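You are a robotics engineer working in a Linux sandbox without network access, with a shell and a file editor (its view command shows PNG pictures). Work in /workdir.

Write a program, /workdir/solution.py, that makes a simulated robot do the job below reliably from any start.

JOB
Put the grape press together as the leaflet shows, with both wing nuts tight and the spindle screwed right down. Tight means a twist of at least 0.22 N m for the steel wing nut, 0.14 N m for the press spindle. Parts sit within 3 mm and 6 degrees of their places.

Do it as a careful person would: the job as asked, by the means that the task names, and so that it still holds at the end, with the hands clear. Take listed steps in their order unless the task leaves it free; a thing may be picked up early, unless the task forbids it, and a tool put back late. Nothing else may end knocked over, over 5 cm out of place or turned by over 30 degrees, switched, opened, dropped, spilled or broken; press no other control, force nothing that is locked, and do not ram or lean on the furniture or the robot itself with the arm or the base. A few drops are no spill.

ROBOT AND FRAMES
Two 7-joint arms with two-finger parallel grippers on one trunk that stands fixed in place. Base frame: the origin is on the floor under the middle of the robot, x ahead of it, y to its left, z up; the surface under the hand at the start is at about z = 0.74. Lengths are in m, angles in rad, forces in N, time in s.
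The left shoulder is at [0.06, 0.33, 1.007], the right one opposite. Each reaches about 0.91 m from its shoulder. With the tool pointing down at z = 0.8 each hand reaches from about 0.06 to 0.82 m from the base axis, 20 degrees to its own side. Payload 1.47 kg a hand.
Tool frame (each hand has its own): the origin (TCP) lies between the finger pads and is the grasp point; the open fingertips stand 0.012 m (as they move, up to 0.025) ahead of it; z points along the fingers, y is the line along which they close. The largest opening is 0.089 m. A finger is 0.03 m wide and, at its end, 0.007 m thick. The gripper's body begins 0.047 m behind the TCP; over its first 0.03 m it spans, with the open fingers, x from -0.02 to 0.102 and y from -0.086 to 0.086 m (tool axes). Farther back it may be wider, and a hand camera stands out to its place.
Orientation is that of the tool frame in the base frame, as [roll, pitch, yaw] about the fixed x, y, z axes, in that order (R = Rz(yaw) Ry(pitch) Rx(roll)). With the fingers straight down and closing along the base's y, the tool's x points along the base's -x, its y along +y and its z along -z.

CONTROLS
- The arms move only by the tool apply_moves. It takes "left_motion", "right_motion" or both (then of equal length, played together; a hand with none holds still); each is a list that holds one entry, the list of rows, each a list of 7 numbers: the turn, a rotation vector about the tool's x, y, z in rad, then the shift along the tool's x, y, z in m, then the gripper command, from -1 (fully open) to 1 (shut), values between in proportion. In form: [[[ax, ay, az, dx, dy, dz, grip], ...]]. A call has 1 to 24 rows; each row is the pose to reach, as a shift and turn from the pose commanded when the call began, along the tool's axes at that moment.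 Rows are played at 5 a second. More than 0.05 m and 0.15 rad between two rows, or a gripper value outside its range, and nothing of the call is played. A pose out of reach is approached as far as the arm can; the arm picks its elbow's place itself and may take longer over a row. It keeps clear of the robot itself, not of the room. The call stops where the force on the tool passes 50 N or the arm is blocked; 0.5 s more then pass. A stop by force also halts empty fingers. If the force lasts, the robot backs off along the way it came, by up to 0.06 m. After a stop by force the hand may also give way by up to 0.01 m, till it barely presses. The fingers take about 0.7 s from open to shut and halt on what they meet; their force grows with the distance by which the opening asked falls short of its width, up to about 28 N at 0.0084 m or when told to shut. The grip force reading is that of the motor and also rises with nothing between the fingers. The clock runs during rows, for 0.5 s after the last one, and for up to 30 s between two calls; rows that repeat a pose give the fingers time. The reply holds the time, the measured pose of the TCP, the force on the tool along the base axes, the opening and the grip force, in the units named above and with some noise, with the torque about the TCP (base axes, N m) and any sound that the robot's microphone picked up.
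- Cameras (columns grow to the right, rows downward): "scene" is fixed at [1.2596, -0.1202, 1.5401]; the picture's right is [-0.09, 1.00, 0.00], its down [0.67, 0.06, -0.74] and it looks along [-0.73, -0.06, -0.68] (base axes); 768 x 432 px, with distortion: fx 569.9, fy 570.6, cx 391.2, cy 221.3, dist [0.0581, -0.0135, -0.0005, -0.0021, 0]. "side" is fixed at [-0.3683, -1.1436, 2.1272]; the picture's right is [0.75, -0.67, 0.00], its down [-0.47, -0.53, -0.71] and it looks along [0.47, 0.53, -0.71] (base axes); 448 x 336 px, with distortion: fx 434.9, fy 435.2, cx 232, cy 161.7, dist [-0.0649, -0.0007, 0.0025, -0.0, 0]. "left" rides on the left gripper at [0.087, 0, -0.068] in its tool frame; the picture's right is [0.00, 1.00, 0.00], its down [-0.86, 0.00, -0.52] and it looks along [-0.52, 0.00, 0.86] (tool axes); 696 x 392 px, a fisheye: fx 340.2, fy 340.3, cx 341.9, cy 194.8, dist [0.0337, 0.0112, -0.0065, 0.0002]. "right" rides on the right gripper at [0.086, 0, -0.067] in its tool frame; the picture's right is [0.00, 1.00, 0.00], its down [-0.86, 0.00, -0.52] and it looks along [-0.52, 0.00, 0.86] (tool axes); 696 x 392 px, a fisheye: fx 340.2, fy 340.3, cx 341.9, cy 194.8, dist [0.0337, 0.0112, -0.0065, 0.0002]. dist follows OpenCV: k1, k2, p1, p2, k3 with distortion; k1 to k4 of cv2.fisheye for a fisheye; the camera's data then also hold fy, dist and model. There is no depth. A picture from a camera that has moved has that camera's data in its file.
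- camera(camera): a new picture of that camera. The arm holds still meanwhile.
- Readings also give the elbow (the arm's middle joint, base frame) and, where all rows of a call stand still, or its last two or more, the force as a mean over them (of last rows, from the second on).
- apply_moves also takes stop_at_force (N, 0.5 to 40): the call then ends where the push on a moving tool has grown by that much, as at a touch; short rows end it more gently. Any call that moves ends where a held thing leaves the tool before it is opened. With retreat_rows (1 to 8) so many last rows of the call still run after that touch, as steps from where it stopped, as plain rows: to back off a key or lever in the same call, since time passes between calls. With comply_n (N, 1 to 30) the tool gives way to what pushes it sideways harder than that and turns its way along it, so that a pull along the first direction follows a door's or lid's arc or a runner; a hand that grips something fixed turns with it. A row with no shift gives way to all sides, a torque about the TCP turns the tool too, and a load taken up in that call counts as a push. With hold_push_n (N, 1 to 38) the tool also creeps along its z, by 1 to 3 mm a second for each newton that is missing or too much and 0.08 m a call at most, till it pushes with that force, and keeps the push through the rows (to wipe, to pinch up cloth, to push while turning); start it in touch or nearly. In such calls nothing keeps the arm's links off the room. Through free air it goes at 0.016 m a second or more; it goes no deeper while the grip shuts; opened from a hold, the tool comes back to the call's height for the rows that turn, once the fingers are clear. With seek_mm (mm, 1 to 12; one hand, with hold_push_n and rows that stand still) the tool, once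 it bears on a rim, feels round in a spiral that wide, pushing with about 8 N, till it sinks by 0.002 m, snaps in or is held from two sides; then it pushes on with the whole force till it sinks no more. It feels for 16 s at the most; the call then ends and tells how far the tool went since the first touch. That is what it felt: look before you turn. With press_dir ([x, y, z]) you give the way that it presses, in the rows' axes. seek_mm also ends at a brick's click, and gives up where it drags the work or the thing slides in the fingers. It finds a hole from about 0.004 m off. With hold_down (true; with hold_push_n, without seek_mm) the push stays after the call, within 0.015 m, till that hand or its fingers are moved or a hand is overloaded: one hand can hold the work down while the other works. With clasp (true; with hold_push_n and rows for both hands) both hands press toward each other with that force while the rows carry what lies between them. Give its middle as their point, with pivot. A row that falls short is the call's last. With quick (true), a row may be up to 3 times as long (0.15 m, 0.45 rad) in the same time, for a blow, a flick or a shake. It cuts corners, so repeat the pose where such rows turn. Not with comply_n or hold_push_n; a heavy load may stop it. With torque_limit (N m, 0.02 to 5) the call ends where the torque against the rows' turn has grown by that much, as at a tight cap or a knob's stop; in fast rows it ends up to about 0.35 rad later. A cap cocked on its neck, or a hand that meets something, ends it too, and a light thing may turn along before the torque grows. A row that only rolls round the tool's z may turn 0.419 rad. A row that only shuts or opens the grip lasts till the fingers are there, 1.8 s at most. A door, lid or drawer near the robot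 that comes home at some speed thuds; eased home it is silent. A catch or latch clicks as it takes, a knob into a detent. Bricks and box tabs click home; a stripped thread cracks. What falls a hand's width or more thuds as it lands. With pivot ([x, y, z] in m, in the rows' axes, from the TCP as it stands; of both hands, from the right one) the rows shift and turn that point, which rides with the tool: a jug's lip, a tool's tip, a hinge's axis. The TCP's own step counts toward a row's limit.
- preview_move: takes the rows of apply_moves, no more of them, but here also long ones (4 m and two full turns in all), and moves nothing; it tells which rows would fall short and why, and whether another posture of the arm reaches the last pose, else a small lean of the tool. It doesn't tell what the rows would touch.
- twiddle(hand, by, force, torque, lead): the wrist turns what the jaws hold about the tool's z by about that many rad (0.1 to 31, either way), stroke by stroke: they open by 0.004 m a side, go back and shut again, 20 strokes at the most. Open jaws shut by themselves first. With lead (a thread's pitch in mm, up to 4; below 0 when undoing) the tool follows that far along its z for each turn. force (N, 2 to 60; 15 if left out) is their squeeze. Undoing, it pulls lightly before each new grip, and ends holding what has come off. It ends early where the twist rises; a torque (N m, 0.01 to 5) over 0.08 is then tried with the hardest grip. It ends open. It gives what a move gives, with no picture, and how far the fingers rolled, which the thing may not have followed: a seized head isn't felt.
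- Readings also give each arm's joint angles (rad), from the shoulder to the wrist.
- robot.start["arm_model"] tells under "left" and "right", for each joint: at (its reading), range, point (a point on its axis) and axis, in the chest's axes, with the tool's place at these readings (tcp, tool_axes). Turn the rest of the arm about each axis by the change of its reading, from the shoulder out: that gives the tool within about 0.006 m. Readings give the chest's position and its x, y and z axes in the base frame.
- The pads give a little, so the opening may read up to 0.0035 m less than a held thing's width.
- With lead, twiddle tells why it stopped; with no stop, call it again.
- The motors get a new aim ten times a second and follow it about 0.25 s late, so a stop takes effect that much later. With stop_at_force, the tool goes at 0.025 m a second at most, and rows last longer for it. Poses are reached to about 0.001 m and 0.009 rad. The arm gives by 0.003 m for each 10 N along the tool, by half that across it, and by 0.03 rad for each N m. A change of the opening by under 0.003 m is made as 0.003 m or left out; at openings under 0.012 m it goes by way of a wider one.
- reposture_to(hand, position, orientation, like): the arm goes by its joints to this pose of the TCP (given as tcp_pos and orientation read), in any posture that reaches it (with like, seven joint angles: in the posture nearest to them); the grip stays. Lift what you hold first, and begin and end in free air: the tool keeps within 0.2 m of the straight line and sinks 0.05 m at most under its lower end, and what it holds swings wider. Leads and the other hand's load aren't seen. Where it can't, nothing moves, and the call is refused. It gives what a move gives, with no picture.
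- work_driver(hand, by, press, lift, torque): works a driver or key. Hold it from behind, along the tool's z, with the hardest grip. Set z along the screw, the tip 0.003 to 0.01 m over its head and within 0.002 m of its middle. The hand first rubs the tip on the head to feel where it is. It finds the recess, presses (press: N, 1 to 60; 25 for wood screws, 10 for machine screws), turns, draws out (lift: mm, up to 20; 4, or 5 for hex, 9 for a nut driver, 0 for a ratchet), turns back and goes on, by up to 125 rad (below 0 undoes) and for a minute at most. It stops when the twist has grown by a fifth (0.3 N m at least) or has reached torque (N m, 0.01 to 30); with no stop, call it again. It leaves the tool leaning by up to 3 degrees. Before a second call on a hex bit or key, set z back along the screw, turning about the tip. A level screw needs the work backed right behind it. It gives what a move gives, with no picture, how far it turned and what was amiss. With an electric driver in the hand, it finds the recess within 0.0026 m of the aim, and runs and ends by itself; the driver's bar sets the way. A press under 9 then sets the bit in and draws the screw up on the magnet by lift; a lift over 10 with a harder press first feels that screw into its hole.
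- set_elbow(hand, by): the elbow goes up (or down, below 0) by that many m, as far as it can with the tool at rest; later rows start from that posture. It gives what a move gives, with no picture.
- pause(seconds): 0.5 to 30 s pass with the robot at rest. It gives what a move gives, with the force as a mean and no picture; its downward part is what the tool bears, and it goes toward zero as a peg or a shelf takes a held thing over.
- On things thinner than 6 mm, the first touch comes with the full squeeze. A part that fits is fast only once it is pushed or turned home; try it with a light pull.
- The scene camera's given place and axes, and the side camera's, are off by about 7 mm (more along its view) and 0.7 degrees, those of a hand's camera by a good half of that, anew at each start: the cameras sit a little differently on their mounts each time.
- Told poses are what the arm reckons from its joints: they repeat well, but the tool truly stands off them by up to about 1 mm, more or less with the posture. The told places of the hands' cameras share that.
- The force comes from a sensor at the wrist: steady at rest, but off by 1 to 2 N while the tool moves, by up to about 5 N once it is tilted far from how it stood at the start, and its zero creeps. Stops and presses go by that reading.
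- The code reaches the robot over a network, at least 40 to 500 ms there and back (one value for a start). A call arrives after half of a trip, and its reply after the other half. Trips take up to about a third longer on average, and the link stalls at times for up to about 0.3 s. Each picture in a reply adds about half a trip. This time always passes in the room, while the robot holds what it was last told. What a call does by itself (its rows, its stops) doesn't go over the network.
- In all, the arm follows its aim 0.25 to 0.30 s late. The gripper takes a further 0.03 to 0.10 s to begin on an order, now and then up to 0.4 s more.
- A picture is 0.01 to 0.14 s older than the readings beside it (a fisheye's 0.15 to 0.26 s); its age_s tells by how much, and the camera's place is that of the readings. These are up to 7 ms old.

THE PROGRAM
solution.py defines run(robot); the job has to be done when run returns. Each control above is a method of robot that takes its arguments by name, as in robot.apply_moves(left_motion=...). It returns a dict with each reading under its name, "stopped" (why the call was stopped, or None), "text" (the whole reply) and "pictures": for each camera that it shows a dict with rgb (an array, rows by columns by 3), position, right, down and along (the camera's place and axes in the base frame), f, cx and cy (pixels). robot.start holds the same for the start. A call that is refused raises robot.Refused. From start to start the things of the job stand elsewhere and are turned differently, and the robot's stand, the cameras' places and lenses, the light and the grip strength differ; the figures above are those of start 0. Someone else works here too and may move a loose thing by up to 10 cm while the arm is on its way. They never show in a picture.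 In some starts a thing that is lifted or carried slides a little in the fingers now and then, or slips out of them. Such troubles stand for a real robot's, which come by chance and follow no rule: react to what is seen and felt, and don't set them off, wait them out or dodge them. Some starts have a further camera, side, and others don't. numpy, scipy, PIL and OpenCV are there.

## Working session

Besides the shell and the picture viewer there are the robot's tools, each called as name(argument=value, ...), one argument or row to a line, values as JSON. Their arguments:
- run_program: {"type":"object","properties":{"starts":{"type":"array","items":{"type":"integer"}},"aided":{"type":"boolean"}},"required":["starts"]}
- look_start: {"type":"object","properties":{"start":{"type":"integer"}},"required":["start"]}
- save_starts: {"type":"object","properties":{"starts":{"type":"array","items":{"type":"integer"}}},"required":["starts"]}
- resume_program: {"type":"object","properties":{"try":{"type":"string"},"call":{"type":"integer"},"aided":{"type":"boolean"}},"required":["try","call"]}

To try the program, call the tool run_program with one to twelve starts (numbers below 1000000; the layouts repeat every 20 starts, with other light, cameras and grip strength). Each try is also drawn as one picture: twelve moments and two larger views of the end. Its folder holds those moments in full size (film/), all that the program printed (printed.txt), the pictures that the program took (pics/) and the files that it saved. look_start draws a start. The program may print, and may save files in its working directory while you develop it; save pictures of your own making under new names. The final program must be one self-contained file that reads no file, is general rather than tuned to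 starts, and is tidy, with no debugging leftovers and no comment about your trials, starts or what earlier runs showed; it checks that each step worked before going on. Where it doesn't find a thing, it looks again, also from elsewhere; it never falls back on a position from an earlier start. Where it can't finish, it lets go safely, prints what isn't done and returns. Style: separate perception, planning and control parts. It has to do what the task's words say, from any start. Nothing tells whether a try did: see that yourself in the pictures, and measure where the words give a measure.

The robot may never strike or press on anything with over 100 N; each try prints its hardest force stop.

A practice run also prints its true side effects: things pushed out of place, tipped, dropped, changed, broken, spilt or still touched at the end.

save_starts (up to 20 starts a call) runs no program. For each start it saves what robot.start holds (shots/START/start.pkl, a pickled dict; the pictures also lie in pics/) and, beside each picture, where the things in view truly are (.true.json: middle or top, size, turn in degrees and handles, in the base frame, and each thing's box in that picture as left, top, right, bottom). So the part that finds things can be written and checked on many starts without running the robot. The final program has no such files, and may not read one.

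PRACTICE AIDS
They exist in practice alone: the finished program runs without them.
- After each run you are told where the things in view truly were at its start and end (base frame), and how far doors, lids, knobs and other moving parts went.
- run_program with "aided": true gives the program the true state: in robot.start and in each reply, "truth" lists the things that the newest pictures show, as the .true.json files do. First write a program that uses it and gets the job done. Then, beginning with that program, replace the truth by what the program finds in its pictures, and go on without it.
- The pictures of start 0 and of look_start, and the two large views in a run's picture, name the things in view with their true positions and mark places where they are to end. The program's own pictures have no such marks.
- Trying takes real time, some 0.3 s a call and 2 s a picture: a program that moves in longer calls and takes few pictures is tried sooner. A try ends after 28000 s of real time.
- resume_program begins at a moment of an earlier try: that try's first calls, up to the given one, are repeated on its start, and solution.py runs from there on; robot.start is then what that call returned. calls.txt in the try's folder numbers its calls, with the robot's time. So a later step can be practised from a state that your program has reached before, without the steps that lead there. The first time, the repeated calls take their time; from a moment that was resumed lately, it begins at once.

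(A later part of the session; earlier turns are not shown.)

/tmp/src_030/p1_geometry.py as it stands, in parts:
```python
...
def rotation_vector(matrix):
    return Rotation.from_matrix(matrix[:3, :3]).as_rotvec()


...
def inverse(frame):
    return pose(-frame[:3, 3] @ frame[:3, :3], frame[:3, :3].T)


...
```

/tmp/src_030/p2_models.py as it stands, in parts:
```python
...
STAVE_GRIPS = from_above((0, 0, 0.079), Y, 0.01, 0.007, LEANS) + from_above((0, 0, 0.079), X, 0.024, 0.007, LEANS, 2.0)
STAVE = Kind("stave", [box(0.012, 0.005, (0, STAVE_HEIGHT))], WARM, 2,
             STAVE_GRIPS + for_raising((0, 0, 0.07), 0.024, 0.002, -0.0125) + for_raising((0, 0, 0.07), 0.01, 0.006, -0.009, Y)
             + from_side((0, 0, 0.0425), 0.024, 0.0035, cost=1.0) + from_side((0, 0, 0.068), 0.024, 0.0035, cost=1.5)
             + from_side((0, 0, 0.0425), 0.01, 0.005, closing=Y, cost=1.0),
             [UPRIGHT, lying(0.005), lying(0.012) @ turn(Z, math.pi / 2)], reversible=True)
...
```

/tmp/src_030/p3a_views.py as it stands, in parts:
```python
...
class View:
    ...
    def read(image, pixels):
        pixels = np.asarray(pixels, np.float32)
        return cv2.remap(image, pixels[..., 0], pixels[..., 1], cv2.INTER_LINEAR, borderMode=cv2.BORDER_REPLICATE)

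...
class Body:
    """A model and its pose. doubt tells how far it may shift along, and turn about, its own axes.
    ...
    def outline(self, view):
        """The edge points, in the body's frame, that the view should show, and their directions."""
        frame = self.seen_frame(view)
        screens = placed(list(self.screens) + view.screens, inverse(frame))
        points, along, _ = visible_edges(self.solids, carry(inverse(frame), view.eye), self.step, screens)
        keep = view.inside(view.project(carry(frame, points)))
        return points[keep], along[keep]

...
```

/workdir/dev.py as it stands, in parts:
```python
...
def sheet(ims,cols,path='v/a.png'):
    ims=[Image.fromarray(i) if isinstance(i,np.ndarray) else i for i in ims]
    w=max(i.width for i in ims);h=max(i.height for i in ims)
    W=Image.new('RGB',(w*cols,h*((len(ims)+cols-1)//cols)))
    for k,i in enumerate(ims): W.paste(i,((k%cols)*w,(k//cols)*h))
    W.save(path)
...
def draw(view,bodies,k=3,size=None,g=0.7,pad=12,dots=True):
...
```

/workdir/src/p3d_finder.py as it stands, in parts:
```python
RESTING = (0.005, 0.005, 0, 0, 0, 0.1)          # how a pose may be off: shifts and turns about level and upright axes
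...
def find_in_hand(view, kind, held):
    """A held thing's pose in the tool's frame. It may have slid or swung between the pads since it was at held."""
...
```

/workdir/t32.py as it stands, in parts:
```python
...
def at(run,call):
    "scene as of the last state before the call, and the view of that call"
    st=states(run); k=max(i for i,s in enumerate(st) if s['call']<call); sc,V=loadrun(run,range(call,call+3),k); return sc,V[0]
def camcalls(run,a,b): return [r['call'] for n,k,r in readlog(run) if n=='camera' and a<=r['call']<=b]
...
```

run_program(
  starts=[21,22,34,35,29,33],
)

```text
start 21: the program ran to its end; ended at 1755 s after 772 calls; force stops 0; side effects: none; picture: runs/030_start21/film.png
truly, at the start (base frame, m): oak stave middle [0.551, 0.211, 0.796], turned -89.0 degrees; oak stave middle [0.552, 0.163, 0.796], turned -89.0 degrees; oak stave middle [0.553, 0.115, 0.796], turned -89.0 degrees; oak stave middle [0.611, 0.212, 0.796], turned -89.0 degrees; oak stave middle [0.612, 0.164, 0.796], turned -89.0 degrees; oak stave middle [0.613, 0.116, 0.796], turned -89.0 degrees; oak stave middle [0.542, -0.339, 0.796], turned -88.0 degrees; oak stave middle [0.544, -0.387, 0.796], turned -88.0 degrees; oak stave middle [0.545, -0.435, 0.796], turned -88.0 degrees; oak stave middle [0.602, -0.337, 0.796], turned -88.0 degrees; oak stave middle [0.603, -0.384, 0.796], turned -88.0 degrees; oak stave middle [0.605, -0.432, 0.796], turned -88.0 degrees; pressing plate middle [0.706, 0.339, 0.773], turned 159.0 degrees; basket hoop middle [0.728, 0.133, 0.748], turned 96.0 degrees; press yoke middle [0.474, -0.021, 0.751], turned 85.0 degrees; brass collar middle [0.817, -0.309, 0.755], turned 26.0 degrees
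truly, at the end (base frame, m): oak stave middle [0.659, -0.044, 0.812], turned -164.0 degrees; oak stave middle [0.69, -0.044, 0.812], turned 165.0 degrees; oak stave middle [0.715, -0.058, 0.812], turned 135.0 degrees; oak stave middle [0.619, -0.115, 0.812], turned -75.0 degrees; oak stave middle [0.634, -0.141, 0.812], turned -45.0 degrees; oak stave middle [0.731, -0.115, 0.812], turned -105.0 degrees; oak stave middle [0.619, -0.085, 0.812], turned 76.0 degrees; oak stave middle [0.634, -0.059, 0.812], turned 45.0 degrees; oak stave middle [0.716, -0.141, 0.812], turned 45.0 degrees; oak stave middle [0.731, -0.084, 0.812], turned -75.0 degrees; oak stave middle [0.66, -0.156, 0.812], turned -15.0 degrees; oak stave middle [0.69, -0.156, 0.812], turned 15.0 degrees; pressing plate middle [0.674, -0.099, 0.803], turned 123.0 degrees; basket hoop middle [0.675, -0.101, 0.849], turned 14.0 degrees; press yoke middle [0.675, -0.099, 0.891], turned 90.0 degrees; brass collar middle [0.674, -0.206, 0.865], turned 33.0 degrees
Trouble: the stave does not go into its place
The press is put together.

start 22: the program ran to its end; ended at 1762 s after 736 calls; force stops 0; side effects: none; picture: runs/030_start22/film.png
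truly, at the start (base frame, m): oak stave middle [0.488, 0.067, 0.796], turned -90.0 degrees; oak stave middle [0.488, 0.019, 0.796], turned -90.0 degrees; oak stave middle [0.488, -0.029, 0.796], turned -90.0 degrees; oak stave middle [0.548, 0.066, 0.796], turned -90.0 degrees; oak stave middle [0.548, 0.018, 0.796], turned -90.0 degrees; oak stave middle [0.548, -0.03, 0.796], turned -90.0 degrees; oak stave middle [0.465, -0.423, 0.796], turned -87.0 degrees; oak stave middle [0.468, -0.471, 0.796], turned -87.0 degrees; oak stave middle [0.471, -0.519, 0.796], turned -87.0 degrees; oak stave middle [0.525, -0.419, 0.796], turned -87.0 degrees; oak stave middle [0.528, -0.467, 0.796], turned -87.0 degrees; oak stave middle [0.531, -0.515, 0.796], turned -87.0 degrees; pressing plate middle [0.532, 0.209, 0.773], turned 55.0 degrees; basket hoop middle [0.692, 0.051, 0.748], turned -87.0 degrees; press yoke middle [0.456, -0.235, 0.751], turned -87.0 degrees; brass collar middle [0.6, -0.352, 0.755], turned -141.0 degrees
truly, at the end (base frame, m): oak stave middle [0.681, -0.186, 0.812], turned 105.0 degrees; oak stave middle [0.681, -0.215, 0.812], turned -105.0 degrees; oak stave middle [0.64, -0.144, 0.812], turned 165.0 degrees; oak stave middle [0.666, -0.159, 0.812], turned 134.0 degrees; oak stave middle [0.666, -0.241, 0.812], turned -135.0 degrees; oak stave middle [0.64, -0.256, 0.812], turned -165.0 degrees; oak stave middle [0.569, -0.185, 0.812], turned 76.0 degrees; oak stave middle [0.584, -0.159, 0.812], turned 44.0 degrees; oak stave middle [0.61, -0.144, 0.812], turned 15.0 degrees; oak stave middle [0.569, -0.215, 0.812], turned -74.0 degrees; oak stave middle [0.584, -0.241, 0.812], turned -45.0 degrees; oak stave middle [0.61, -0.256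, 0.812], turned -14.0 degrees; pressing plate middle [0.625, -0.201, 0.803], turned 15.0 degrees; basket hoop middle [0.626, -0.2, 0.849], turned -26.0 degrees; press yoke middle [0.625, -0.201, 0.891], turned -90.0 degrees; brass collar middle [0.624, -0.306, 0.865], turned -13.0 degrees
Trouble: the fingers did not get hold of the spindle
Trouble: the spindle slipped out of the fingers
The press is put together.

start 34: the program ran to its end; ended at 1710 s after 661 calls; force stops 0; side effects: none; picture: runs/030_start34/film.png
truly, at the start (base frame, m): oak stave middle [0.446, 0.068, 0.796], turned -78.0 degrees; oak stave middle [0.456, 0.021, 0.796], turned -78.0 degrees; oak stave middle [0.466, -0.026, 0.796], turned -78.0 degrees; oak stave middle [0.505, 0.08, 0.796], turned -78.0 degrees; oak stave middle [0.515, 0.033, 0.796], turned -78.0 degrees; oak stave middle [0.525, -0.014, 0.796], turned -78.0 degrees; oak stave middle [0.562, -0.41, 0.796], turned -103.0 degrees; oak stave middle [0.551, -0.456, 0.796], turned -103.0 degrees; oak stave middle [0.54, -0.503, 0.796], turned -103.0 degrees; oak stave middle [0.62, -0.423, 0.796], turned -103.0 degrees; oak stave middle [0.61, -0.47, 0.796], turned -103.0 degrees; oak stave middle [0.599, -0.516, 0.796], turned -103.0 degrees; pressing plate middle [0.491, 0.211, 0.773], turned -109.0 degrees; basket hoop middle [0.788, 0.13, 0.748], turned -4.0 degrees; press yoke middle [0.445, -0.223, 0.751], turned -91.0 degrees; brass collar middle [0.696, -0.67, 0.755], turned 134.0 degrees
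truly, at the end (base frame, m): oak stave middle [0.681, -0.186, 0.812], turned 105.0 degrees; oak stave middle [0.666, -0.159, 0.812], turned 134.0 degrees; oak stave middle [0.64, -0.145, 0.812], turned 165.0 degrees; oak stave middle [0.681, -0.215, 0.812], turned -105.0 degrees; oak stave middle [0.666, -0.241, 0.812], turned -135.0 degrees; oak stave middle [0.64, -0.256, 0.812], turned -166.0 degrees; oak stave middle [0.584, -0.159, 0.812], turned -135.0 degrees; oak stave middle [0.583, -0.241, 0.812], turned -45.0 degrees; oak stave middle [0.61, -0.256, 0.812], turned -15.0 degrees; oak stave middle [0.569, -0.215, 0.812], turned 105.0 degrees; oak stave middle [0.569, -0.185, 0.812], turned 75.0 degrees; oak stave middle [0.61, -0.144, 0.812], turned 15.0 degrees; pressing plate middle [0.626, -0.2, 0.803], turned -140.0 degrees; basket hoop middle [0.625, -0.2, 0.849], turned 110.0 degrees; press yoke middle [0.626, -0.2, 0.891], turned -90.0 degrees; brass collar middle [0.625, -0.306, 0.865], turned 119.0 degrees
Trouble: the yoke slipped out of the fingers
The press is put together.

start 35: the program ran to its end; ended at 1584 s after 692 calls; force stops 0; side effects: none; picture: runs/030_start35/film.png
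truly, at the start (base frame, m): oak stave middle [0.532, 0.232, 0.796], turned -96.0 degrees; oak stave middle [0.527, 0.184, 0.796], turned -96.0 degrees; oak stave middle [0.522, 0.136, 0.796], turned -96.0 degrees; oak stave middle [0.592, 0.226, 0.796], turned -96.0 degrees; oak stave middle [0.587, 0.178, 0.796], turned -96.0 degrees; oak stave middle [0.582, 0.13, 0.796], turned -96.0 degrees; oak stave middle [0.529, -0.27, 0.796], turned -99.0 degrees; oak stave middle [0.522, -0.317, 0.796], turned -99.0 degrees; oak stave middle [0.515, -0.365, 0.796], turned -99.0 degrees; oak stave middle [0.588, -0.279, 0.796], turned -99.0 degrees; oak stave middle [0.581, -0.326, 0.796], turned -99.0 degrees; oak stave middle [0.574, -0.374, 0.796], turned -99.0 degrees; pressing plate middle [0.796, 0.39, 0.773], turned 76.0 degrees; basket hoop middle [0.708, 0.125, 0.748], turned -1.0 degrees; press yoke middle [0.51, -0.101, 0.751], turned -90.0 degrees; brass collar middle [0.731, -0.252, 0.755], turned -4.0 degrees
truly, at the end (base frame, m): oak stave middle [0.66, -0.044, 0.812], turned -165.0 degrees; oak stave middle [0.619, -0.115, 0.812], turned -75.0 degrees; oak stave middle [0.716, -0.059, 0.812], turned 135.0 degrees; oak stave middle [0.634, -0.142, 0.812], turned -45.0 degrees; oak stave middle [0.66, -0.156, 0.812], turned 165.0 degrees; oak stave middle [0.731, -0.115, 0.812], turned -105.0 degrees; oak stave middle [0.69, -0.044, 0.812], turned 165.0 degrees; oak stave middle [0.69, -0.156, 0.812], turned -165.0 degrees; oak stave middle [0.619, -0.085, 0.812], turned -105.0 degrees; oak stave middle [0.716, -0.141, 0.812], turned -134.0 degrees; oak stave middle [0.634, -0.059, 0.812], turned -135.0 degrees; oak stave middle [0.731, -0.085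, 0.812], turned -75.0 degrees; pressing plate middle [0.675, -0.1, 0.803], turned 46.0 degrees; basket hoop middle [0.675, -0.1, 0.849], turned -40.0 degrees; press yoke middle [0.676, -0.1, 0.891], turned -90.0 degrees; brass collar middle [0.674, -0.206, 0.865], turned 18.0 degrees
Trouble: the stave does not go into its place
Trouble: the stave is not seen in its place
Trouble: the stave is not seen in its place
The press is put together.

start 29: the program ran to its end; ended at 1338 s after 653 calls; force stops 0; side effects: none; picture: runs/030_start29/film.png
truly, at the start (base frame, m): oak stave middle [0.316, 0.168, 0.796], turned -86.0 degrees; oak stave middle [0.32, 0.12, 0.796], turned -86.0 degrees; oak stave middle [0.323, 0.072, 0.796], turned -86.0 degrees; oak stave middle [0.376, 0.172, 0.796], turned -86.0 degrees; oak stave middle [0.38, 0.124, 0.796], turned -86.0 degrees; oak stave middle [0.383, 0.076, 0.796], turned -86.0 degrees; oak stave middle [0.357, -0.302, 0.796], turned -115.0 degrees; oak stave middle [0.336, -0.345, 0.796], turned -115.0 degrees; oak stave middle [0.316, -0.389, 0.796], turned -115.0 degrees; oak stave middle [0.411, -0.328, 0.796], turned -115.0 degrees; oak stave middle [0.391, -0.371, 0.796], turned -115.0 degrees; oak stave middle [0.37, -0.415, 0.796], turned -115.0 degrees; pressing plate middle [0.474, 0.384, 0.773], turned 69.0 degrees; basket hoop middle [0.53, 0.177, 0.748], turned 79.0 degrees; press yoke middle [0.303, -0.125, 0.751], turned -87.0 degrees; brass collar middle [0.529, -0.298, 0.755], turned -63.0 degrees
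truly, at the end (base frame, m): oak stave middle [0.531, -0.114, 0.812], turned -106.0 degrees; oak stave middle [0.516, -0.059, 0.812], turned -44.0 degrees; oak stave middle [0.531, -0.085, 0.812], turned -74.0 degrees; oak stave middle [0.516, -0.14, 0.812], turned -135.0 degrees; oak stave middle [0.49, -0.156, 0.812], turned -165.0 degrees; oak stave middle [0.49, -0.044, 0.812], turned -15.0 degrees; oak stave middle [0.434, -0.059, 0.812], turned -135.0 degrees; oak stave middle [0.434, -0.141, 0.812], turned -45.0 degrees; oak stave middle [0.419, -0.115, 0.812], turned -75.0 degrees; oak stave middle [0.46, -0.044, 0.812], turned -165.0 degrees; oak stave middle [0.46, -0.156, 0.812], turned 165.0 degrees; oak stave middle [0.419, -0.085, 0.812], turned -105.0 degrees; pressing plate middle [0.475, -0.1, 0.803], turned 15.0 degrees; basket hoop middle [0.475, -0.1, 0.849], turned 56.0 degrees; press yoke middle [0.475, -0.1, 0.891], turned -89.0 degrees; brass collar middle [0.475, 0.006, 0.865], turned -26.0 degrees
The press is put together.

start 33: the program ran to its end; ended at 1586 s after 687 calls; force stops 0; side effects: none; picture: runs/030_start33/film.png
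truly, at the start (base frame, m): oak stave middle [0.432, 0.258, 0.796], turned -101.0 degrees; oak stave middle [0.423, 0.211, 0.796], turned -101.0 degrees; oak stave middle [0.414, 0.164, 0.796], turned -101.0 degrees; oak stave middle [0.491, 0.247, 0.796], turned -101.0 degrees; oak stave middle [0.482, 0.2, 0.796], turned -101.0 degrees; oak stave middle [0.472, 0.153, 0.796], turned -101.0 degrees; oak stave middle [0.443, -0.234, 0.796], turned -109.0 degrees; oak stave middle [0.428, -0.279, 0.796], turned -109.0 degrees; oak stave middle [0.412, -0.325, 0.796], turned -109.0 degrees; oak stave middle [0.5, -0.253, 0.796], turned -109.0 degrees; oak stave middle [0.485, -0.299, 0.796], turned -109.0 degrees; oak stave middle [0.469, -0.344, 0.796], turned -109.0 degrees; pressing plate middle [0.547, 0.384, 0.773], turned -159.0 degrees; basket hoop middle [0.611, 0.186, 0.748], turned -91.0 degrees; press yoke middle [0.397, -0.042, 0.751], turned -83.0 degrees; brass collar middle [0.566, -0.25, 0.755], turned 82.0 degrees
truly, at the end (base frame, m): oak stave middle [0.56, 0.006, 0.812], turned -165.0 degrees; oak stave middle [0.631, -0.065, 0.812], turned -104.0 degrees; oak stave middle [0.616, -0.009, 0.812], turned -45.0 degrees; oak stave middle [0.56, -0.106, 0.812], turned 165.0 degrees; oak stave middle [0.616, -0.091, 0.812], turned -135.0 degrees; oak stave middle [0.59, 0.006, 0.812], turned 166.0 degrees; oak stave middle [0.631, -0.035, 0.812], turned -76.0 degrees; oak stave middle [0.534, -0.009, 0.812], turned -135.0 degrees; oak stave middle [0.534, -0.091, 0.812], turned 135.0 degrees; oak stave middle [0.59, -0.106, 0.812], turned -165.0 degrees; oak stave middle [0.519, -0.035, 0.812], turned -105.0 degrees; oak stave middle [0.519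, -0.065, 0.812], turned -74.0 degrees; pressing plate middle [0.576, -0.05, 0.803], turned 179.0 degrees; basket hoop middle [0.575, -0.05, 0.849], turned -152.0 degrees; press yoke middle [0.575, -0.05, 0.891], turned -90.0 degrees; brass collar middle [0.576, -0.156, 0.865], turned 82.0 degrees
Trouble: the plate slipped out of the fingers
Trouble: the wing nut is not where it was
Trouble: the wing nut slipped out of the fingers
The press is put together.
```

```bash
cd /workdir; for n in 21 35; do echo == $n; grep -n -B22 -A8 "TROUBLE" runs/030_start$n/notes.txt | cut -c1-170 | head -110; done
```

```text
== 21
33-    pinch gap -0.0003 width 0.0099 [ 0.43 -0.13  0.27]
34-    in hand 0.93 [4.014 0.023 0.112] [ 0.003  0.046 -0.02 ]
35-    base 0.80 [0.033 0.051 0.751]
36-  [171] apply_moves stopped in row 13 (right hand): the force on the tool changed by as mu 
37-    lowered gap 0.0185 [0.5 0.3 0.3]
38-  [172] apply_moves  {'the right tool went since the first touch': [0.0007, 0.0013, -0.0012]}
39-  [173] apply_moves stopped in row 5 (right hand): the force on the tool changed by as muc 
40-    sought gap 0.0176 [ 0.3 -0.2  0.7]
41-    in hand 0.71 [ 3.478 -0.27  -0.561] [0.001 0.038 0.015]
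42-    base 0.80 [-0.28  -0.289  0.595]
43-  [177] apply_moves stopped in row 13 (right hand): the force on the tool changed by as mu 
44-    lowered gap 0.0180 [ 0.4 -0.1  0.7]
45-  [178] apply_moves  {'the right tool went since the first touch': [0.0007, 0.0013, -0.0009]}
46-  [179] apply_moves stopped in row 5 (right hand): the force on the tool changed by as muc 
47-    sought gap 0.0172 [ 0.5 -0.4  0.5]
48-    in hand 0.83 [-0.008 -0.158 -2.279] [-0.003 -0.007  0.026]
49-    base 0.80 [ 0.099 -0.065  0.66 ]
50-  [183] apply_moves stopped in row 13 (right hand): the force on the tool changed by as mu 
51-    lowered gap 0.0184 [0.7 0.2 0.2]
52-  [184] apply_moves  {'the right tool went since the first touch': [0.0009, 0.001, -0.0011]}
53-  [185] apply_moves stopped in row 5 (right hand): the force on the tool changed by as muc 
54-    sought gap 0.0170 [ 0.7 -0.4  0.2]
55:TROUBLE the stave does not go into its place call 186 
56-    in hand 1.00 [-6.898  0.05  -3.827] [-0.005 -0.083  0.018]
57-    set down gap 0.0008 [ 0.5 -0.2  0.9]
58-  carrier base 0.51 [ 0.391  0.897 -0.   ]
59-  located stave 0.68 [0.551 0.012 0.74 ] up [-0.002  0.004  1.   ] was [0.55 0.01 0.74] t 556.6
60-  carrier rack 0.47 [ 0.192 -0.527  0.   ]
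61-  take stave right grip 1 cost 1.6 rating 0.54 moved [0. 0. 0.] t 575.1 j3 0.5 call 204
62-    pinch gap 0.0001 width 0.0099 [ 0.37 -0.14 -0.04]
63-    in hand 0.97 [ 1.609 -0.014  0.064] [ 0.     0.016 -0.   ]
== 35
30-    pinch gap -0.0001 width 0.0101 [-0.18  0.08 -0.02]
31-    in hand 0.88 [8.804 0.101 6.061] [ 0.001  0.133 -0.022]
32-    base 0.81 [ 0.303 -0.034  0.359]
33-  [88] apply_moves stopped in row 17 (right hand): the force on the tool changed by as mu 
34-    lowered gap 0.0127 [ 0.2 -0.2  0.4]
35-  [89] apply_moves  {'the right tool went since the first touch': [0.0007, -0.0004, -0.0007]}
36-  [90] apply_moves stopped in row 4 (right hand): the force on the tool changed by as muc 
37-    sought gap 0.0120 [0.2 0.3 0.8]
38-    in hand 0.86 [5.978 0.063 4.762] [-0.006  0.096  0.029]
39-    base 0.80 [ 0.055 -0.063  0.057]
40-  [94] apply_moves stopped in row 16 (right hand): the force on the tool changed by as mu 
41-    lowered gap 0.0136 [ 0.3 -0.1  0.9]
42-  [95] apply_moves  {'the right tool went since the first touch': [0.0005, -0.0001, -0.0007]}
43-  [96] apply_moves stopped in row 5 (right hand): the force on the tool changed by as muc 
44-    sought gap 0.0128 [1.4 0.4 0.7]
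45-    in hand 0.85 [5.685 0.021 4.26 ] [-0.007  0.092  0.039]
46-    base 0.81 [-0.048 -0.076  0.465]
47-  [100] apply_moves stopped in row 15 (right hand): the force on the tool changed by as mu 
48-    lowered gap 0.0131 [0.2 0.4 0.4]
49-  [101] apply_moves  {'the right tool went since the first touch': [0.0008, 0.0011, -0.0006]}
50-  [102] apply_moves stopped in row 4 (right hand): the force on the tool changed by as muc 
51-    sought gap 0.0124 [ 0.2 -0.2  0.6]
52:TROUBLE the stave does not go into its place call 103 
53-    in hand 0.93 [-4.589  0.351  0.98 ] [-0.015 -0.029  0.045]
54-    set down gap 0.0006 [0.3 0.2 0.4]
55-  located stave 0.69 [ 0.712 -0.39   0.74 ] up [ 0. -0.  1.] was [ 0.71 -0.39  0.74] t 345.1
56-  carrier rack 0.46 [-0.326 -0.034  0.   ]
57-  take stave right grip 1 cost 1.5 rating 0.47 moved [0. 0. 0.] t 353.0 j3 0.6 call 116
58-    pinch gap -0.0004 width 0.0101 [-0.22  0.01 -0.05]
59-    in hand 0.94 [ 0.564 -0.042  0.128] [ 0.001  0.003 -0.002]
60-    base 0.81 [-0.093  0.073  0.243]
61-    lowered gap 0.0007 [0.1 0.1 2.6]
62-    seated? 0.48 [-0.419 -0.501  3.343] [-0.005 -0.002  0.006]
63-  carrier rack 0.44 [-0.094 -0.181  0.   ]
64-  take stave right grip 1 cost 1.3 rating 0.49 moved [0. 0. 0.] t 380.2 j3 0.6 call 127
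65-    pinch gap -0.0002 width 0.0101 [-0.05  0.02  0.25]
66-    in hand 0.98 [-0.938 -0.402  0.415] [ 0.002 -0.01   0.016]
67-    base 0.81 [-0.091 -0.114 -0.306]
68-    lowered gap 0.0008 [-0.3  0.3  1.1]
69-    seated? 0.46 [0.101 0.152 6.294] [0.005 0.001 0.022]
70:TROUBLE the stave is not seen in its place call 136 
71-  carrier base 0.45 [-0.086  0.293  0.   ]
72-  located stave 0.56 [ 0.729 -0.115  0.77 ] up [ 0.006 -0.012  1.   ] was [ 0.729 -0.115  0.769] t 421.7
73-    seated? 0.52 [0.219 0.161 0.044] [0.006 0.004 0.001]
74-  carrier rack 0.53 [ 0.511 -0.74   0.   ]
75-  take stave right grip 0 cost 2.2 rating 0.41 moved [0. 0. 0.] t 434.9 j3 0.7 call 146
76-    pinch gap -0.0005 width 0.0101 [0.08 0.08 0.12]
77-    in hand 0.95 [-0.309 -0.008 -0.436] [ 0.    -0.004  0.012]
78-    base 0.78 [ 0.381 -0.245  0.492]
79-    lowered gap 0.0004 [0.4 0.  0.9]
80-    seated? 0.54 [-0.299  0.023  0.878] [ 0.003 -0.003  0.015]
81-  carrier rack 0.52 [-0.399 -0.139 -0.   ]
82-  take stave right grip 0 cost 0.7 rating 0.50 moved [0. 0. 0.] t 460.4 j3 0.7 call 157
83-    pinch gap 0.0001 width 0.0101 [ 0.25 -0.05 -0.06]
84-    in hand 0.95 [-0.545  0.019  0.07 ] [-0.    -0.006  0.019]
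85-    base 0.79 [-0.375  0.536 -0.168]
86-    lowered gap 0.0010 [-0.3 -0.6  1.5]
87-    seated? 0.52 [-0.129 -0.02  14.723] [0.005 0.002 0.005]
88:TROUBLE the stave is not seen in its place call 166 
89-  carrier base 0.37 [ 0.238 -0.263  0.   ]
90-  located stave 0.46 [ 0.714 -0.141  0.77 ] up [ 0.006 -0.003  1.   ] was [ 0.714 -0.141  0.77 ] t 499.3
91-    seated? 0.46 [-0.039  0.186 -0.008] [0.002 0.004 0.009]
92-  carrier rack 0.52 [-0.086  0.733  0.   ]
93-  take stave right grip 0 cost 2.0 rating 0.39 moved [0. 0. 0.] t 511.9 j3 0.8 call 176
94-    pinch gap -0.0003 width 0.0101 [ 0.26  0.19 -0.16]
95-    in hand 0.97 [-0.196 -0.031 -0.287] [ 0.    -0.001 -0.008]
96-    base 0.78 [-0.011  0.073 -0.205]
```

```bash
cd /workdir; for n in 22 34 35 21; do echo == $n; grep -n -A4 "grip False\|drag" runs/030_start$n/notes.txt | cut -c1-170; done; grep END runs/030*/notes.txt; for f in runs/030*/notes.txt; do grep -B1 "seated" $f | grep twist | tr '\n' ' '; echo; done
```

```text
== 22
234:  take spindle right grip False cost 1.8 rating 0.57 moved [0. 0. 0.] t 1304.5 j3 -0.0 call 557
235-    pinch gap -0.0006 width 0.0164 [ 0.02 -0.32  1.74]
236-TROUBLE the fingers did not get hold of the spindle call 559 
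237-  located spindle 0.47 [ 0.581 -0.501  0.746] up [0.356 0.927 0.118] was [ 0.584 -0.51   0.746] t 1332.1
238:  take spindle right grip False cost 2.2 rating 0.69 moved [0. 0. 0.] t 1352.3 j3 -0.6 call 571
239-    pinch gap -0.0003 width 0.0408 [-0.21  0.85  0.3 ]
240-    in hand 0.73 [-1.932  0.074  1.446] [-0.     0.006  0.007]
241-    set down gap 0.0000 [-0.9  1.2 -1.8]
242-  located spindle 0.37 [0.585 0.195 0.75 ] up [-0.  1. -0.] was [0.584 0.196 0.75 ] t 1400.8
== 34
223:  take spindle right grip False cost 2.1 rating 0.50 moved [0. 0. 0.] t 1455.8 j3 -0.3 call 555
224-    pinch gap -0.0007 width 0.0423 [ 1.11 -0.46 -0.43]
225-    in hand 0.63 [1.501 0.    5.063] [-0.    -0.004  0.031]
226-    set down gap 0.0003 [ 1.3 -1.  -1. ]
227-  located spindle 0.51 [0.551 0.278 0.75 ] up [-0.  1. -0.] was [0.55  0.278 0.75 ] t 1512.0
== 35
247:  take spindle right grip False cost 2.0 rating 0.53 moved [0. 0. 0.] t 1380.4 j3 -0.1 call 592
248-    pinch gap 0.0003 width 0.0402 [0.51 0.94 0.68]
249-    in hand 0.65 [ 1.303  0.073 -0.578] [-0.003  0.2   -0.031]
250-  [598] apply_moves stopped in row 9 (right hand): the force on the tool changed by as muc 
251-    set down gap 0.0038 [0.3 0.7 1.3]
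== 21
runs/030_start21/notes.txt:END cpu 337 s, rss 856 MB
runs/030_start22/notes.txt:END cpu 314 s, rss 565 MB
runs/030_start29/notes.txt:END cpu 256 s, rss 589 MB
runs/030_start33/notes.txt:END cpu 272 s, rss 549 MB
runs/030_start34/notes.txt:END cpu 239 s, rss 548 MB
runs/030_start35/notes.txt:END cpu 280 s, rss 601 MB
      twist 0.35 j7 -0.16 w 0.0045       twist 0.34 j7 0.86 w 0.0045       twist 0.21 j7 0.25 w 0.0141 
      twist 0.41 j7 0.95 w 0.0044       twist 0.35 j7 0.55 w 0.0044       twist 0.22 j7 -0.07 w 0.0140 
      twist 0.40 j7 -0.30 w 0.0043       twist 0.37 j7 0.77 w 0.0043       twist 0.21 j7 0.61 w 0.0139 
      twist 0.36 j7 -0.18 w 0.0046       twist 0.34 j7 0.80 w 0.0042       twist 0.20 j7 0.33 w 0.0141 
      twist 0.42 j7 0.90 w 0.0046       twist 0.37 j7 0.40 w 0.0046       twist 0.22 j7 0.09 w 0.0140 
      twist 0.35 j7 -0.07 w 0.0043       twist 0.33 j7 0.78 w 0.0043       twist 0.21 j7 0.23 w 0.0140 
```

```bash
cd /workdir; cat t32.py | head -40; sed -n 28,60p dev.py; sed -n 165,190p runs/030_start21/calls.txt | cut -c1-150; ls runs/030_start21/pics | head -80 | tr '\n' ' '
```

```text
from dev import *
def at(run,call):
    "scene as of the last state before the call, and the view of that call"
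    st=states(run); k=max(i for i,s in enumerate(st) if s['call']<call); sc,V=loadrun(run,range(call,call+3),k); return sc,V[0]
def camcalls(run,a,b): return [r['call'] for n,k,r in readlog(run) if n=='camera' and a<=r['call']<=b]
if __name__=='__main__':
  ims=[]
  for n,c in ((1,235),(1,247),(1,260),(0,238),(2,323),(3,282)):
    run=f'runs/024_start{n}'; sc,v=at(run,camcalls(run,c+1,c+9)[0]); ims.append(overlay(v,[sc.base],1))
  sheet(ims,2)
  ims=[]
  for n,c in ((0,431),(0,448),(2,323),(3,421),(3,282),(2,302)):
    run=f'runs/024_start{n}'; sc,v=at(run,c); t=min(sc.loose(NUT),key=lambda t:apart(t.frame,v.tool)); r,f=find_closely(sc,v,t)
    ims+=[draw(v,[Body(NUT.solids,f,RESTING)],size=300,dots=d,pad=25) for d in (0,1)]
  sheet(ims,4,'v/b.png')
        for u,v in (p-lo+0.5)*k: d.rectangle((u-0.5,v-0.5,u+0.5,v+0.5),fill=[(0,255,0),(0,255,255),(255,255,0),(255,0,255)][i%4])
    return im
def energy(solids,frames_views,step=0.0015):
    "sum of edge contrast on the model's outline"
    tot=0;n=0
    for frame,v in frames_views:
        b=Body(solids,frame,np.ones(6),step=step); P,T=b.outline(v)
        if not len(P): continue
        P=carry(frame,P);T=T@frame[:3,:3].T
        a=v.project(P); nn=unit(v.project(P+1e-4*T)-a)[:,::-1]*(1,-1)
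        ch=(v.read(v.tone,(a+nn*0.7)[None])-v.read(v.tone,(a-nn*0.7)[None]))[0]
        m=ch.mean(-1); c=np.sqrt(m**2+3*np.sum((ch-m[:,None])**2,-1))
        tot+=np.sum(c/(c+0.3)); n+=len(c)
    return tot/max(n,1)
def tune(make,dims,frames_views,span=0.002,rounds=2,keys=None):
    "coordinate search of dimensions"
    dims=dict(dims)
    for r in range(rounds):
        for k in keys or dims:
            xs=dims[k]+np.linspace(-span,span,9)/(1+2*r)
            e=np.array([energy(make(**{**dims,k:x}),frames_views) for x in xs]); i=int(e.argmax())
            x=xs[i]
            if 0<i<8: x+=(xs[1]-xs[0])*0.5*(e[i-1]-e[i+1])/(e[i-1]-2*e[i]+e[i+1])
            dims[k]=round(float(x),5)
    return dims
def readlog(run):
    out=[]; f=open(f'{run}/log.pkl','rb')
    while True:
        try: out.append(pickle.load(f))
        except EOFError: break
    files=sorted(glob.glob(f'{run}/pics/*.png'),key=lambda p:int(os.path.basename(p).split('_')[0]))
    by={}
    for p in files: by.setdefault(p.split('_')[-1][:-4],[]).append(p)
165 434.4 s apply_moves
166 435.8 s apply_moves
167 436.9 s apply_moves
168 442.3 s apply_moves
169 443.2 s apply_moves
170 443.3 s camera
171 448.7 s apply_moves
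172 465.9 s apply_moves
173 467.5 s apply_moves
174 468.4 s apply_moves
175 470.9 s apply_moves
176 471.0 s camera
177 476.6 s apply_moves
178 493.8 s apply_moves
179 495.4 s apply_moves
180 496.2 s apply_moves
181 498.7 s apply_moves
182 498.8 s camera
183 504.2 s apply_moves
184 521.5 s apply_moves
185 523.0 s apply_moves
186 524.0 s apply_moves
187 528.7 s apply_moves
188 528.8 s camera
189 531.5 s apply_moves
190 532.7 s apply_moves
000_left.json 000_left.png 000_right.json 000_right.png 000_scene.json 000_scene.png 000_side.json 000_side.png 005_left.json 005_left.png 008_left.json 008_left.png 010_left.json 010_left.png 013_left.json 013_left.png 015_left.json 015_left.png 018_left.json 018_left.png 020_left.json 020_left.png 023_left.json 023_left.png 025_left.json 025_left.png 031_right.json 031_right.png 033_right.json 033_right.png 036_right.json 036_right.png 038_right.json 038_right.png 041_right.json 041_right.png 043_right.json 043_right.png 046_right.json 046_right.png 048_right.json 048_right.png 051_right.json 051_right.png 057_left.json 057_left.png 059_left.json 059_left.png 062_left.json 062_left.png 064_left.json 064_left.png 067_left.json 067_left.png 069_left.json 069_left.png 072_left.json 072_left.png 074_left.json 074_left.png 076_left.json 076_left.png 081_right.json 081_right.png 084_right.json 084_right.png 086_right.json 086_right.png 088_right.json 088_right.png 091_right.json 091_right.png 093_right.json 093_right.png 095_right.json 095_right.png 098_right.json 098_right.png 100_right.json 100_right.png 
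```

```bash
cd /workdir; cat > t60.py <<'EOF'
from t32 import *
ims=[]
for run,calls in (('runs/030_start21',(170,176,182,188)),('runs/030_start35',(87,93,99,105))):
  for c in calls:
    sc,v=at(run,camcalls(run,c-1,c+2)[0]); 
    gi=1 if '35' in run else 0
    best_=max(((*find_in_hand(v,STAVE,inverse(g.tool)),i) for i,g in enumerate(STAVE_GRIPS[:3])),key=lambda e:e[0]); s,f,i=best_
    print(c,i,'%.2f'%s,1000*(f-inverse(STAVE_GRIPS[i].tool))[:3,3],rotation_vector(f@STAVE_GRIPS[i].tool))
    ims.append(draw(v,[Body(STAVE.solids,f,RESTING,in_hand=True)],size=330,pad=35))
sheet(ims,4)
EOF
python3 t60.py; sed -n 28,34p runs/030_start21/notes.txt | cut -c1-150; sed -n 26,31p runs/030_start35/notes.txt | cut -c1-150
```

```text
170 1 0.92 [ 1.8986  0.0155 -0.3532] [ 0.0032  0.0195 -0.0195]
176 0 0.80 [-14.3686   0.1638  -2.5365] [-0.0045 -0.1863  0.0276]
182 1 0.84 [-0.511   0.2549 -1.3711] [-0.0038 -0.0033  0.0042]
188 1 0.93 [-10.9173   0.3089   2.6768] [-0.0021 -0.1111 -0.0068]
87 0 0.90 [-1.9316 -0.0686 -0.03  ] [ 0.0013 -0.0252 -0.0341]
93 1 0.88 [ 5.9642 -0.0254  2.9507] [-0.0031  0.079   0.0241]
99 1 0.89 [ 1.4227  0.0982 -0.5154] [-0.0038  0.0134  0.0151]
105 0 0.93 [-18.863    0.2539  -2.7113] [-0.0083 -0.2325  0.0447]
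    base 0.77 [-0.336 -0.39   0.249]
    lowered gap 0.0006 [ 0.6 -0.2  0.4]
    seated? 0.48 [-0.433 -1.102  0.216] [-0.001  0.002 -0.013]
  carrier rack 0.49 [ 0.05 -1.67  0.  ]
  take stave right grip 1 cost 1.5 rating 0.35 moved [0. 0. 0.] t 430.6 j3 0.7 call 164
    pinch gap -0.0003 width 0.0099 [ 0.43 -0.13  0.27]
    in hand 0.93 [4.014 0.023 0.112] [ 0.003  0.046 -0.02 ]
    lowered gap 0.0015 [-0.1 -0.1  1.7]
    seated? 0.48 [-0.287 -0.778  1.394] [0.001 0.001 0.002]
  carrier rack 0.52 [-0.722 -0.027  0.   ]
  take stave right grip 1 cost 1.5 rating 0.42 moved [0. 0. 0.] t 222.8 j3 0.7 call 82
    pinch gap -0.0001 width 0.0101 [-0.18  0.08 -0.02]
    in hand 0.88 [8.804 0.101 6.061] [ 0.001  0.133 -0.022]
```

View /workdir/v/a.png

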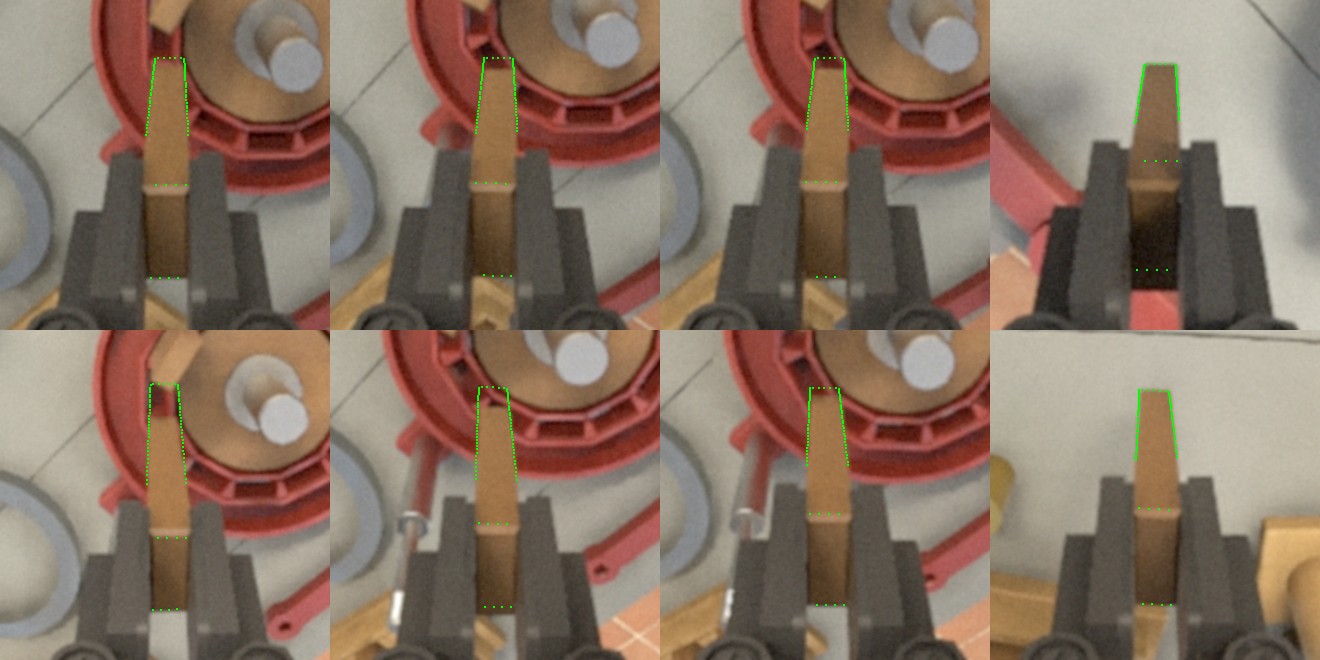

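```bash
cd /workdir; sed -n 60,90p dev.py; python3 - <<'EOF'
p='src/p3a_views.py'; s=open(p).read()
print(s.count('outline('))
EOF
grep -n "outline(" src/*.py
```

```text
    for p in files: by.setdefault(p.split('_')[-1][:-4],[]).append(p)
    for name,kw,rep in out:
        for c,p in rep.get('pictures',{}).items(): p['file']=by[c].pop(0) if by.get(c) else None
    return out
def logviews(run,mounts=None,sel=None):
    "list of (call index, side, View)"
    mounts=mounts or {'left':Mount(),'right':Mount()}; out=[]; last=None
    for i,(name,kw,rep) in enumerate(readlog(run)):
        if 'left_tcp_pos' in rep: last=rep
        for c,p in rep.get('pictures',{}).items():
            if c in mounts and (sel is None or i in sel):
                p=dict(p); p['rgb']=np.array(Image.open(p['file']).convert('RGB'))
                tool=pose(last[c+'_tcp_pos'],Rotation.from_euler('xyz',last[c+'_orientation']).as_matrix())
                v=View(p,mounts[c],tool,placed(finger_screens(last[c+'_width']),tool)); v.opening=last[c+'_width']; v.call=i; v.side=c; out.append(v)
    return out
def logviews(run,mounts=None,sel=None,cam=None):
    "Views of a run; view.tool from the camera's place"
    mounts=mounts or {'left':Mount(),'right':Mount()}; out=[]; last=None
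    L=readlog(run)
    files=sorted(glob.glob(f'{run}/pics/*.png'),key=lambda p:int(os.path.basename(p).split('_')[0]))
    for c in ('left','right'):
        ps=[r['pictures'][c] for n,k,r in L if c in r.get('pictures',{})]; fs=[f for f in files if f.endswith(c+'.png')]
        for p,f in zip(ps[::-1],fs[::-1]): p['file']=f
    for i,(name,kw,rep) in enumerate(L):
        if 'left_tcp_pos' in rep: last=rep
        for c,p in rep.get('pictures',{}).items():
            call=rep.get('call',i)
            if c in mounts and (sel is None or call in sel) and p.get('file'):
                p=dict(p); p['rgb']=np.array(Image.open(p['file']).convert('RGB'))
                tool=pose(last[c+'_tcp_pos'],Rotation.from_euler('xyz',last[c+'_orientation']).as_matrix())
                v=View(p,mounts[c],tool,[]); v.reading=tool
2
src/p3a_views.py:90:    def outline(self, view):
src/p3a_views.py:128:            outlines = [(body, view, body.outline(view)) for body, view in sightings]
```

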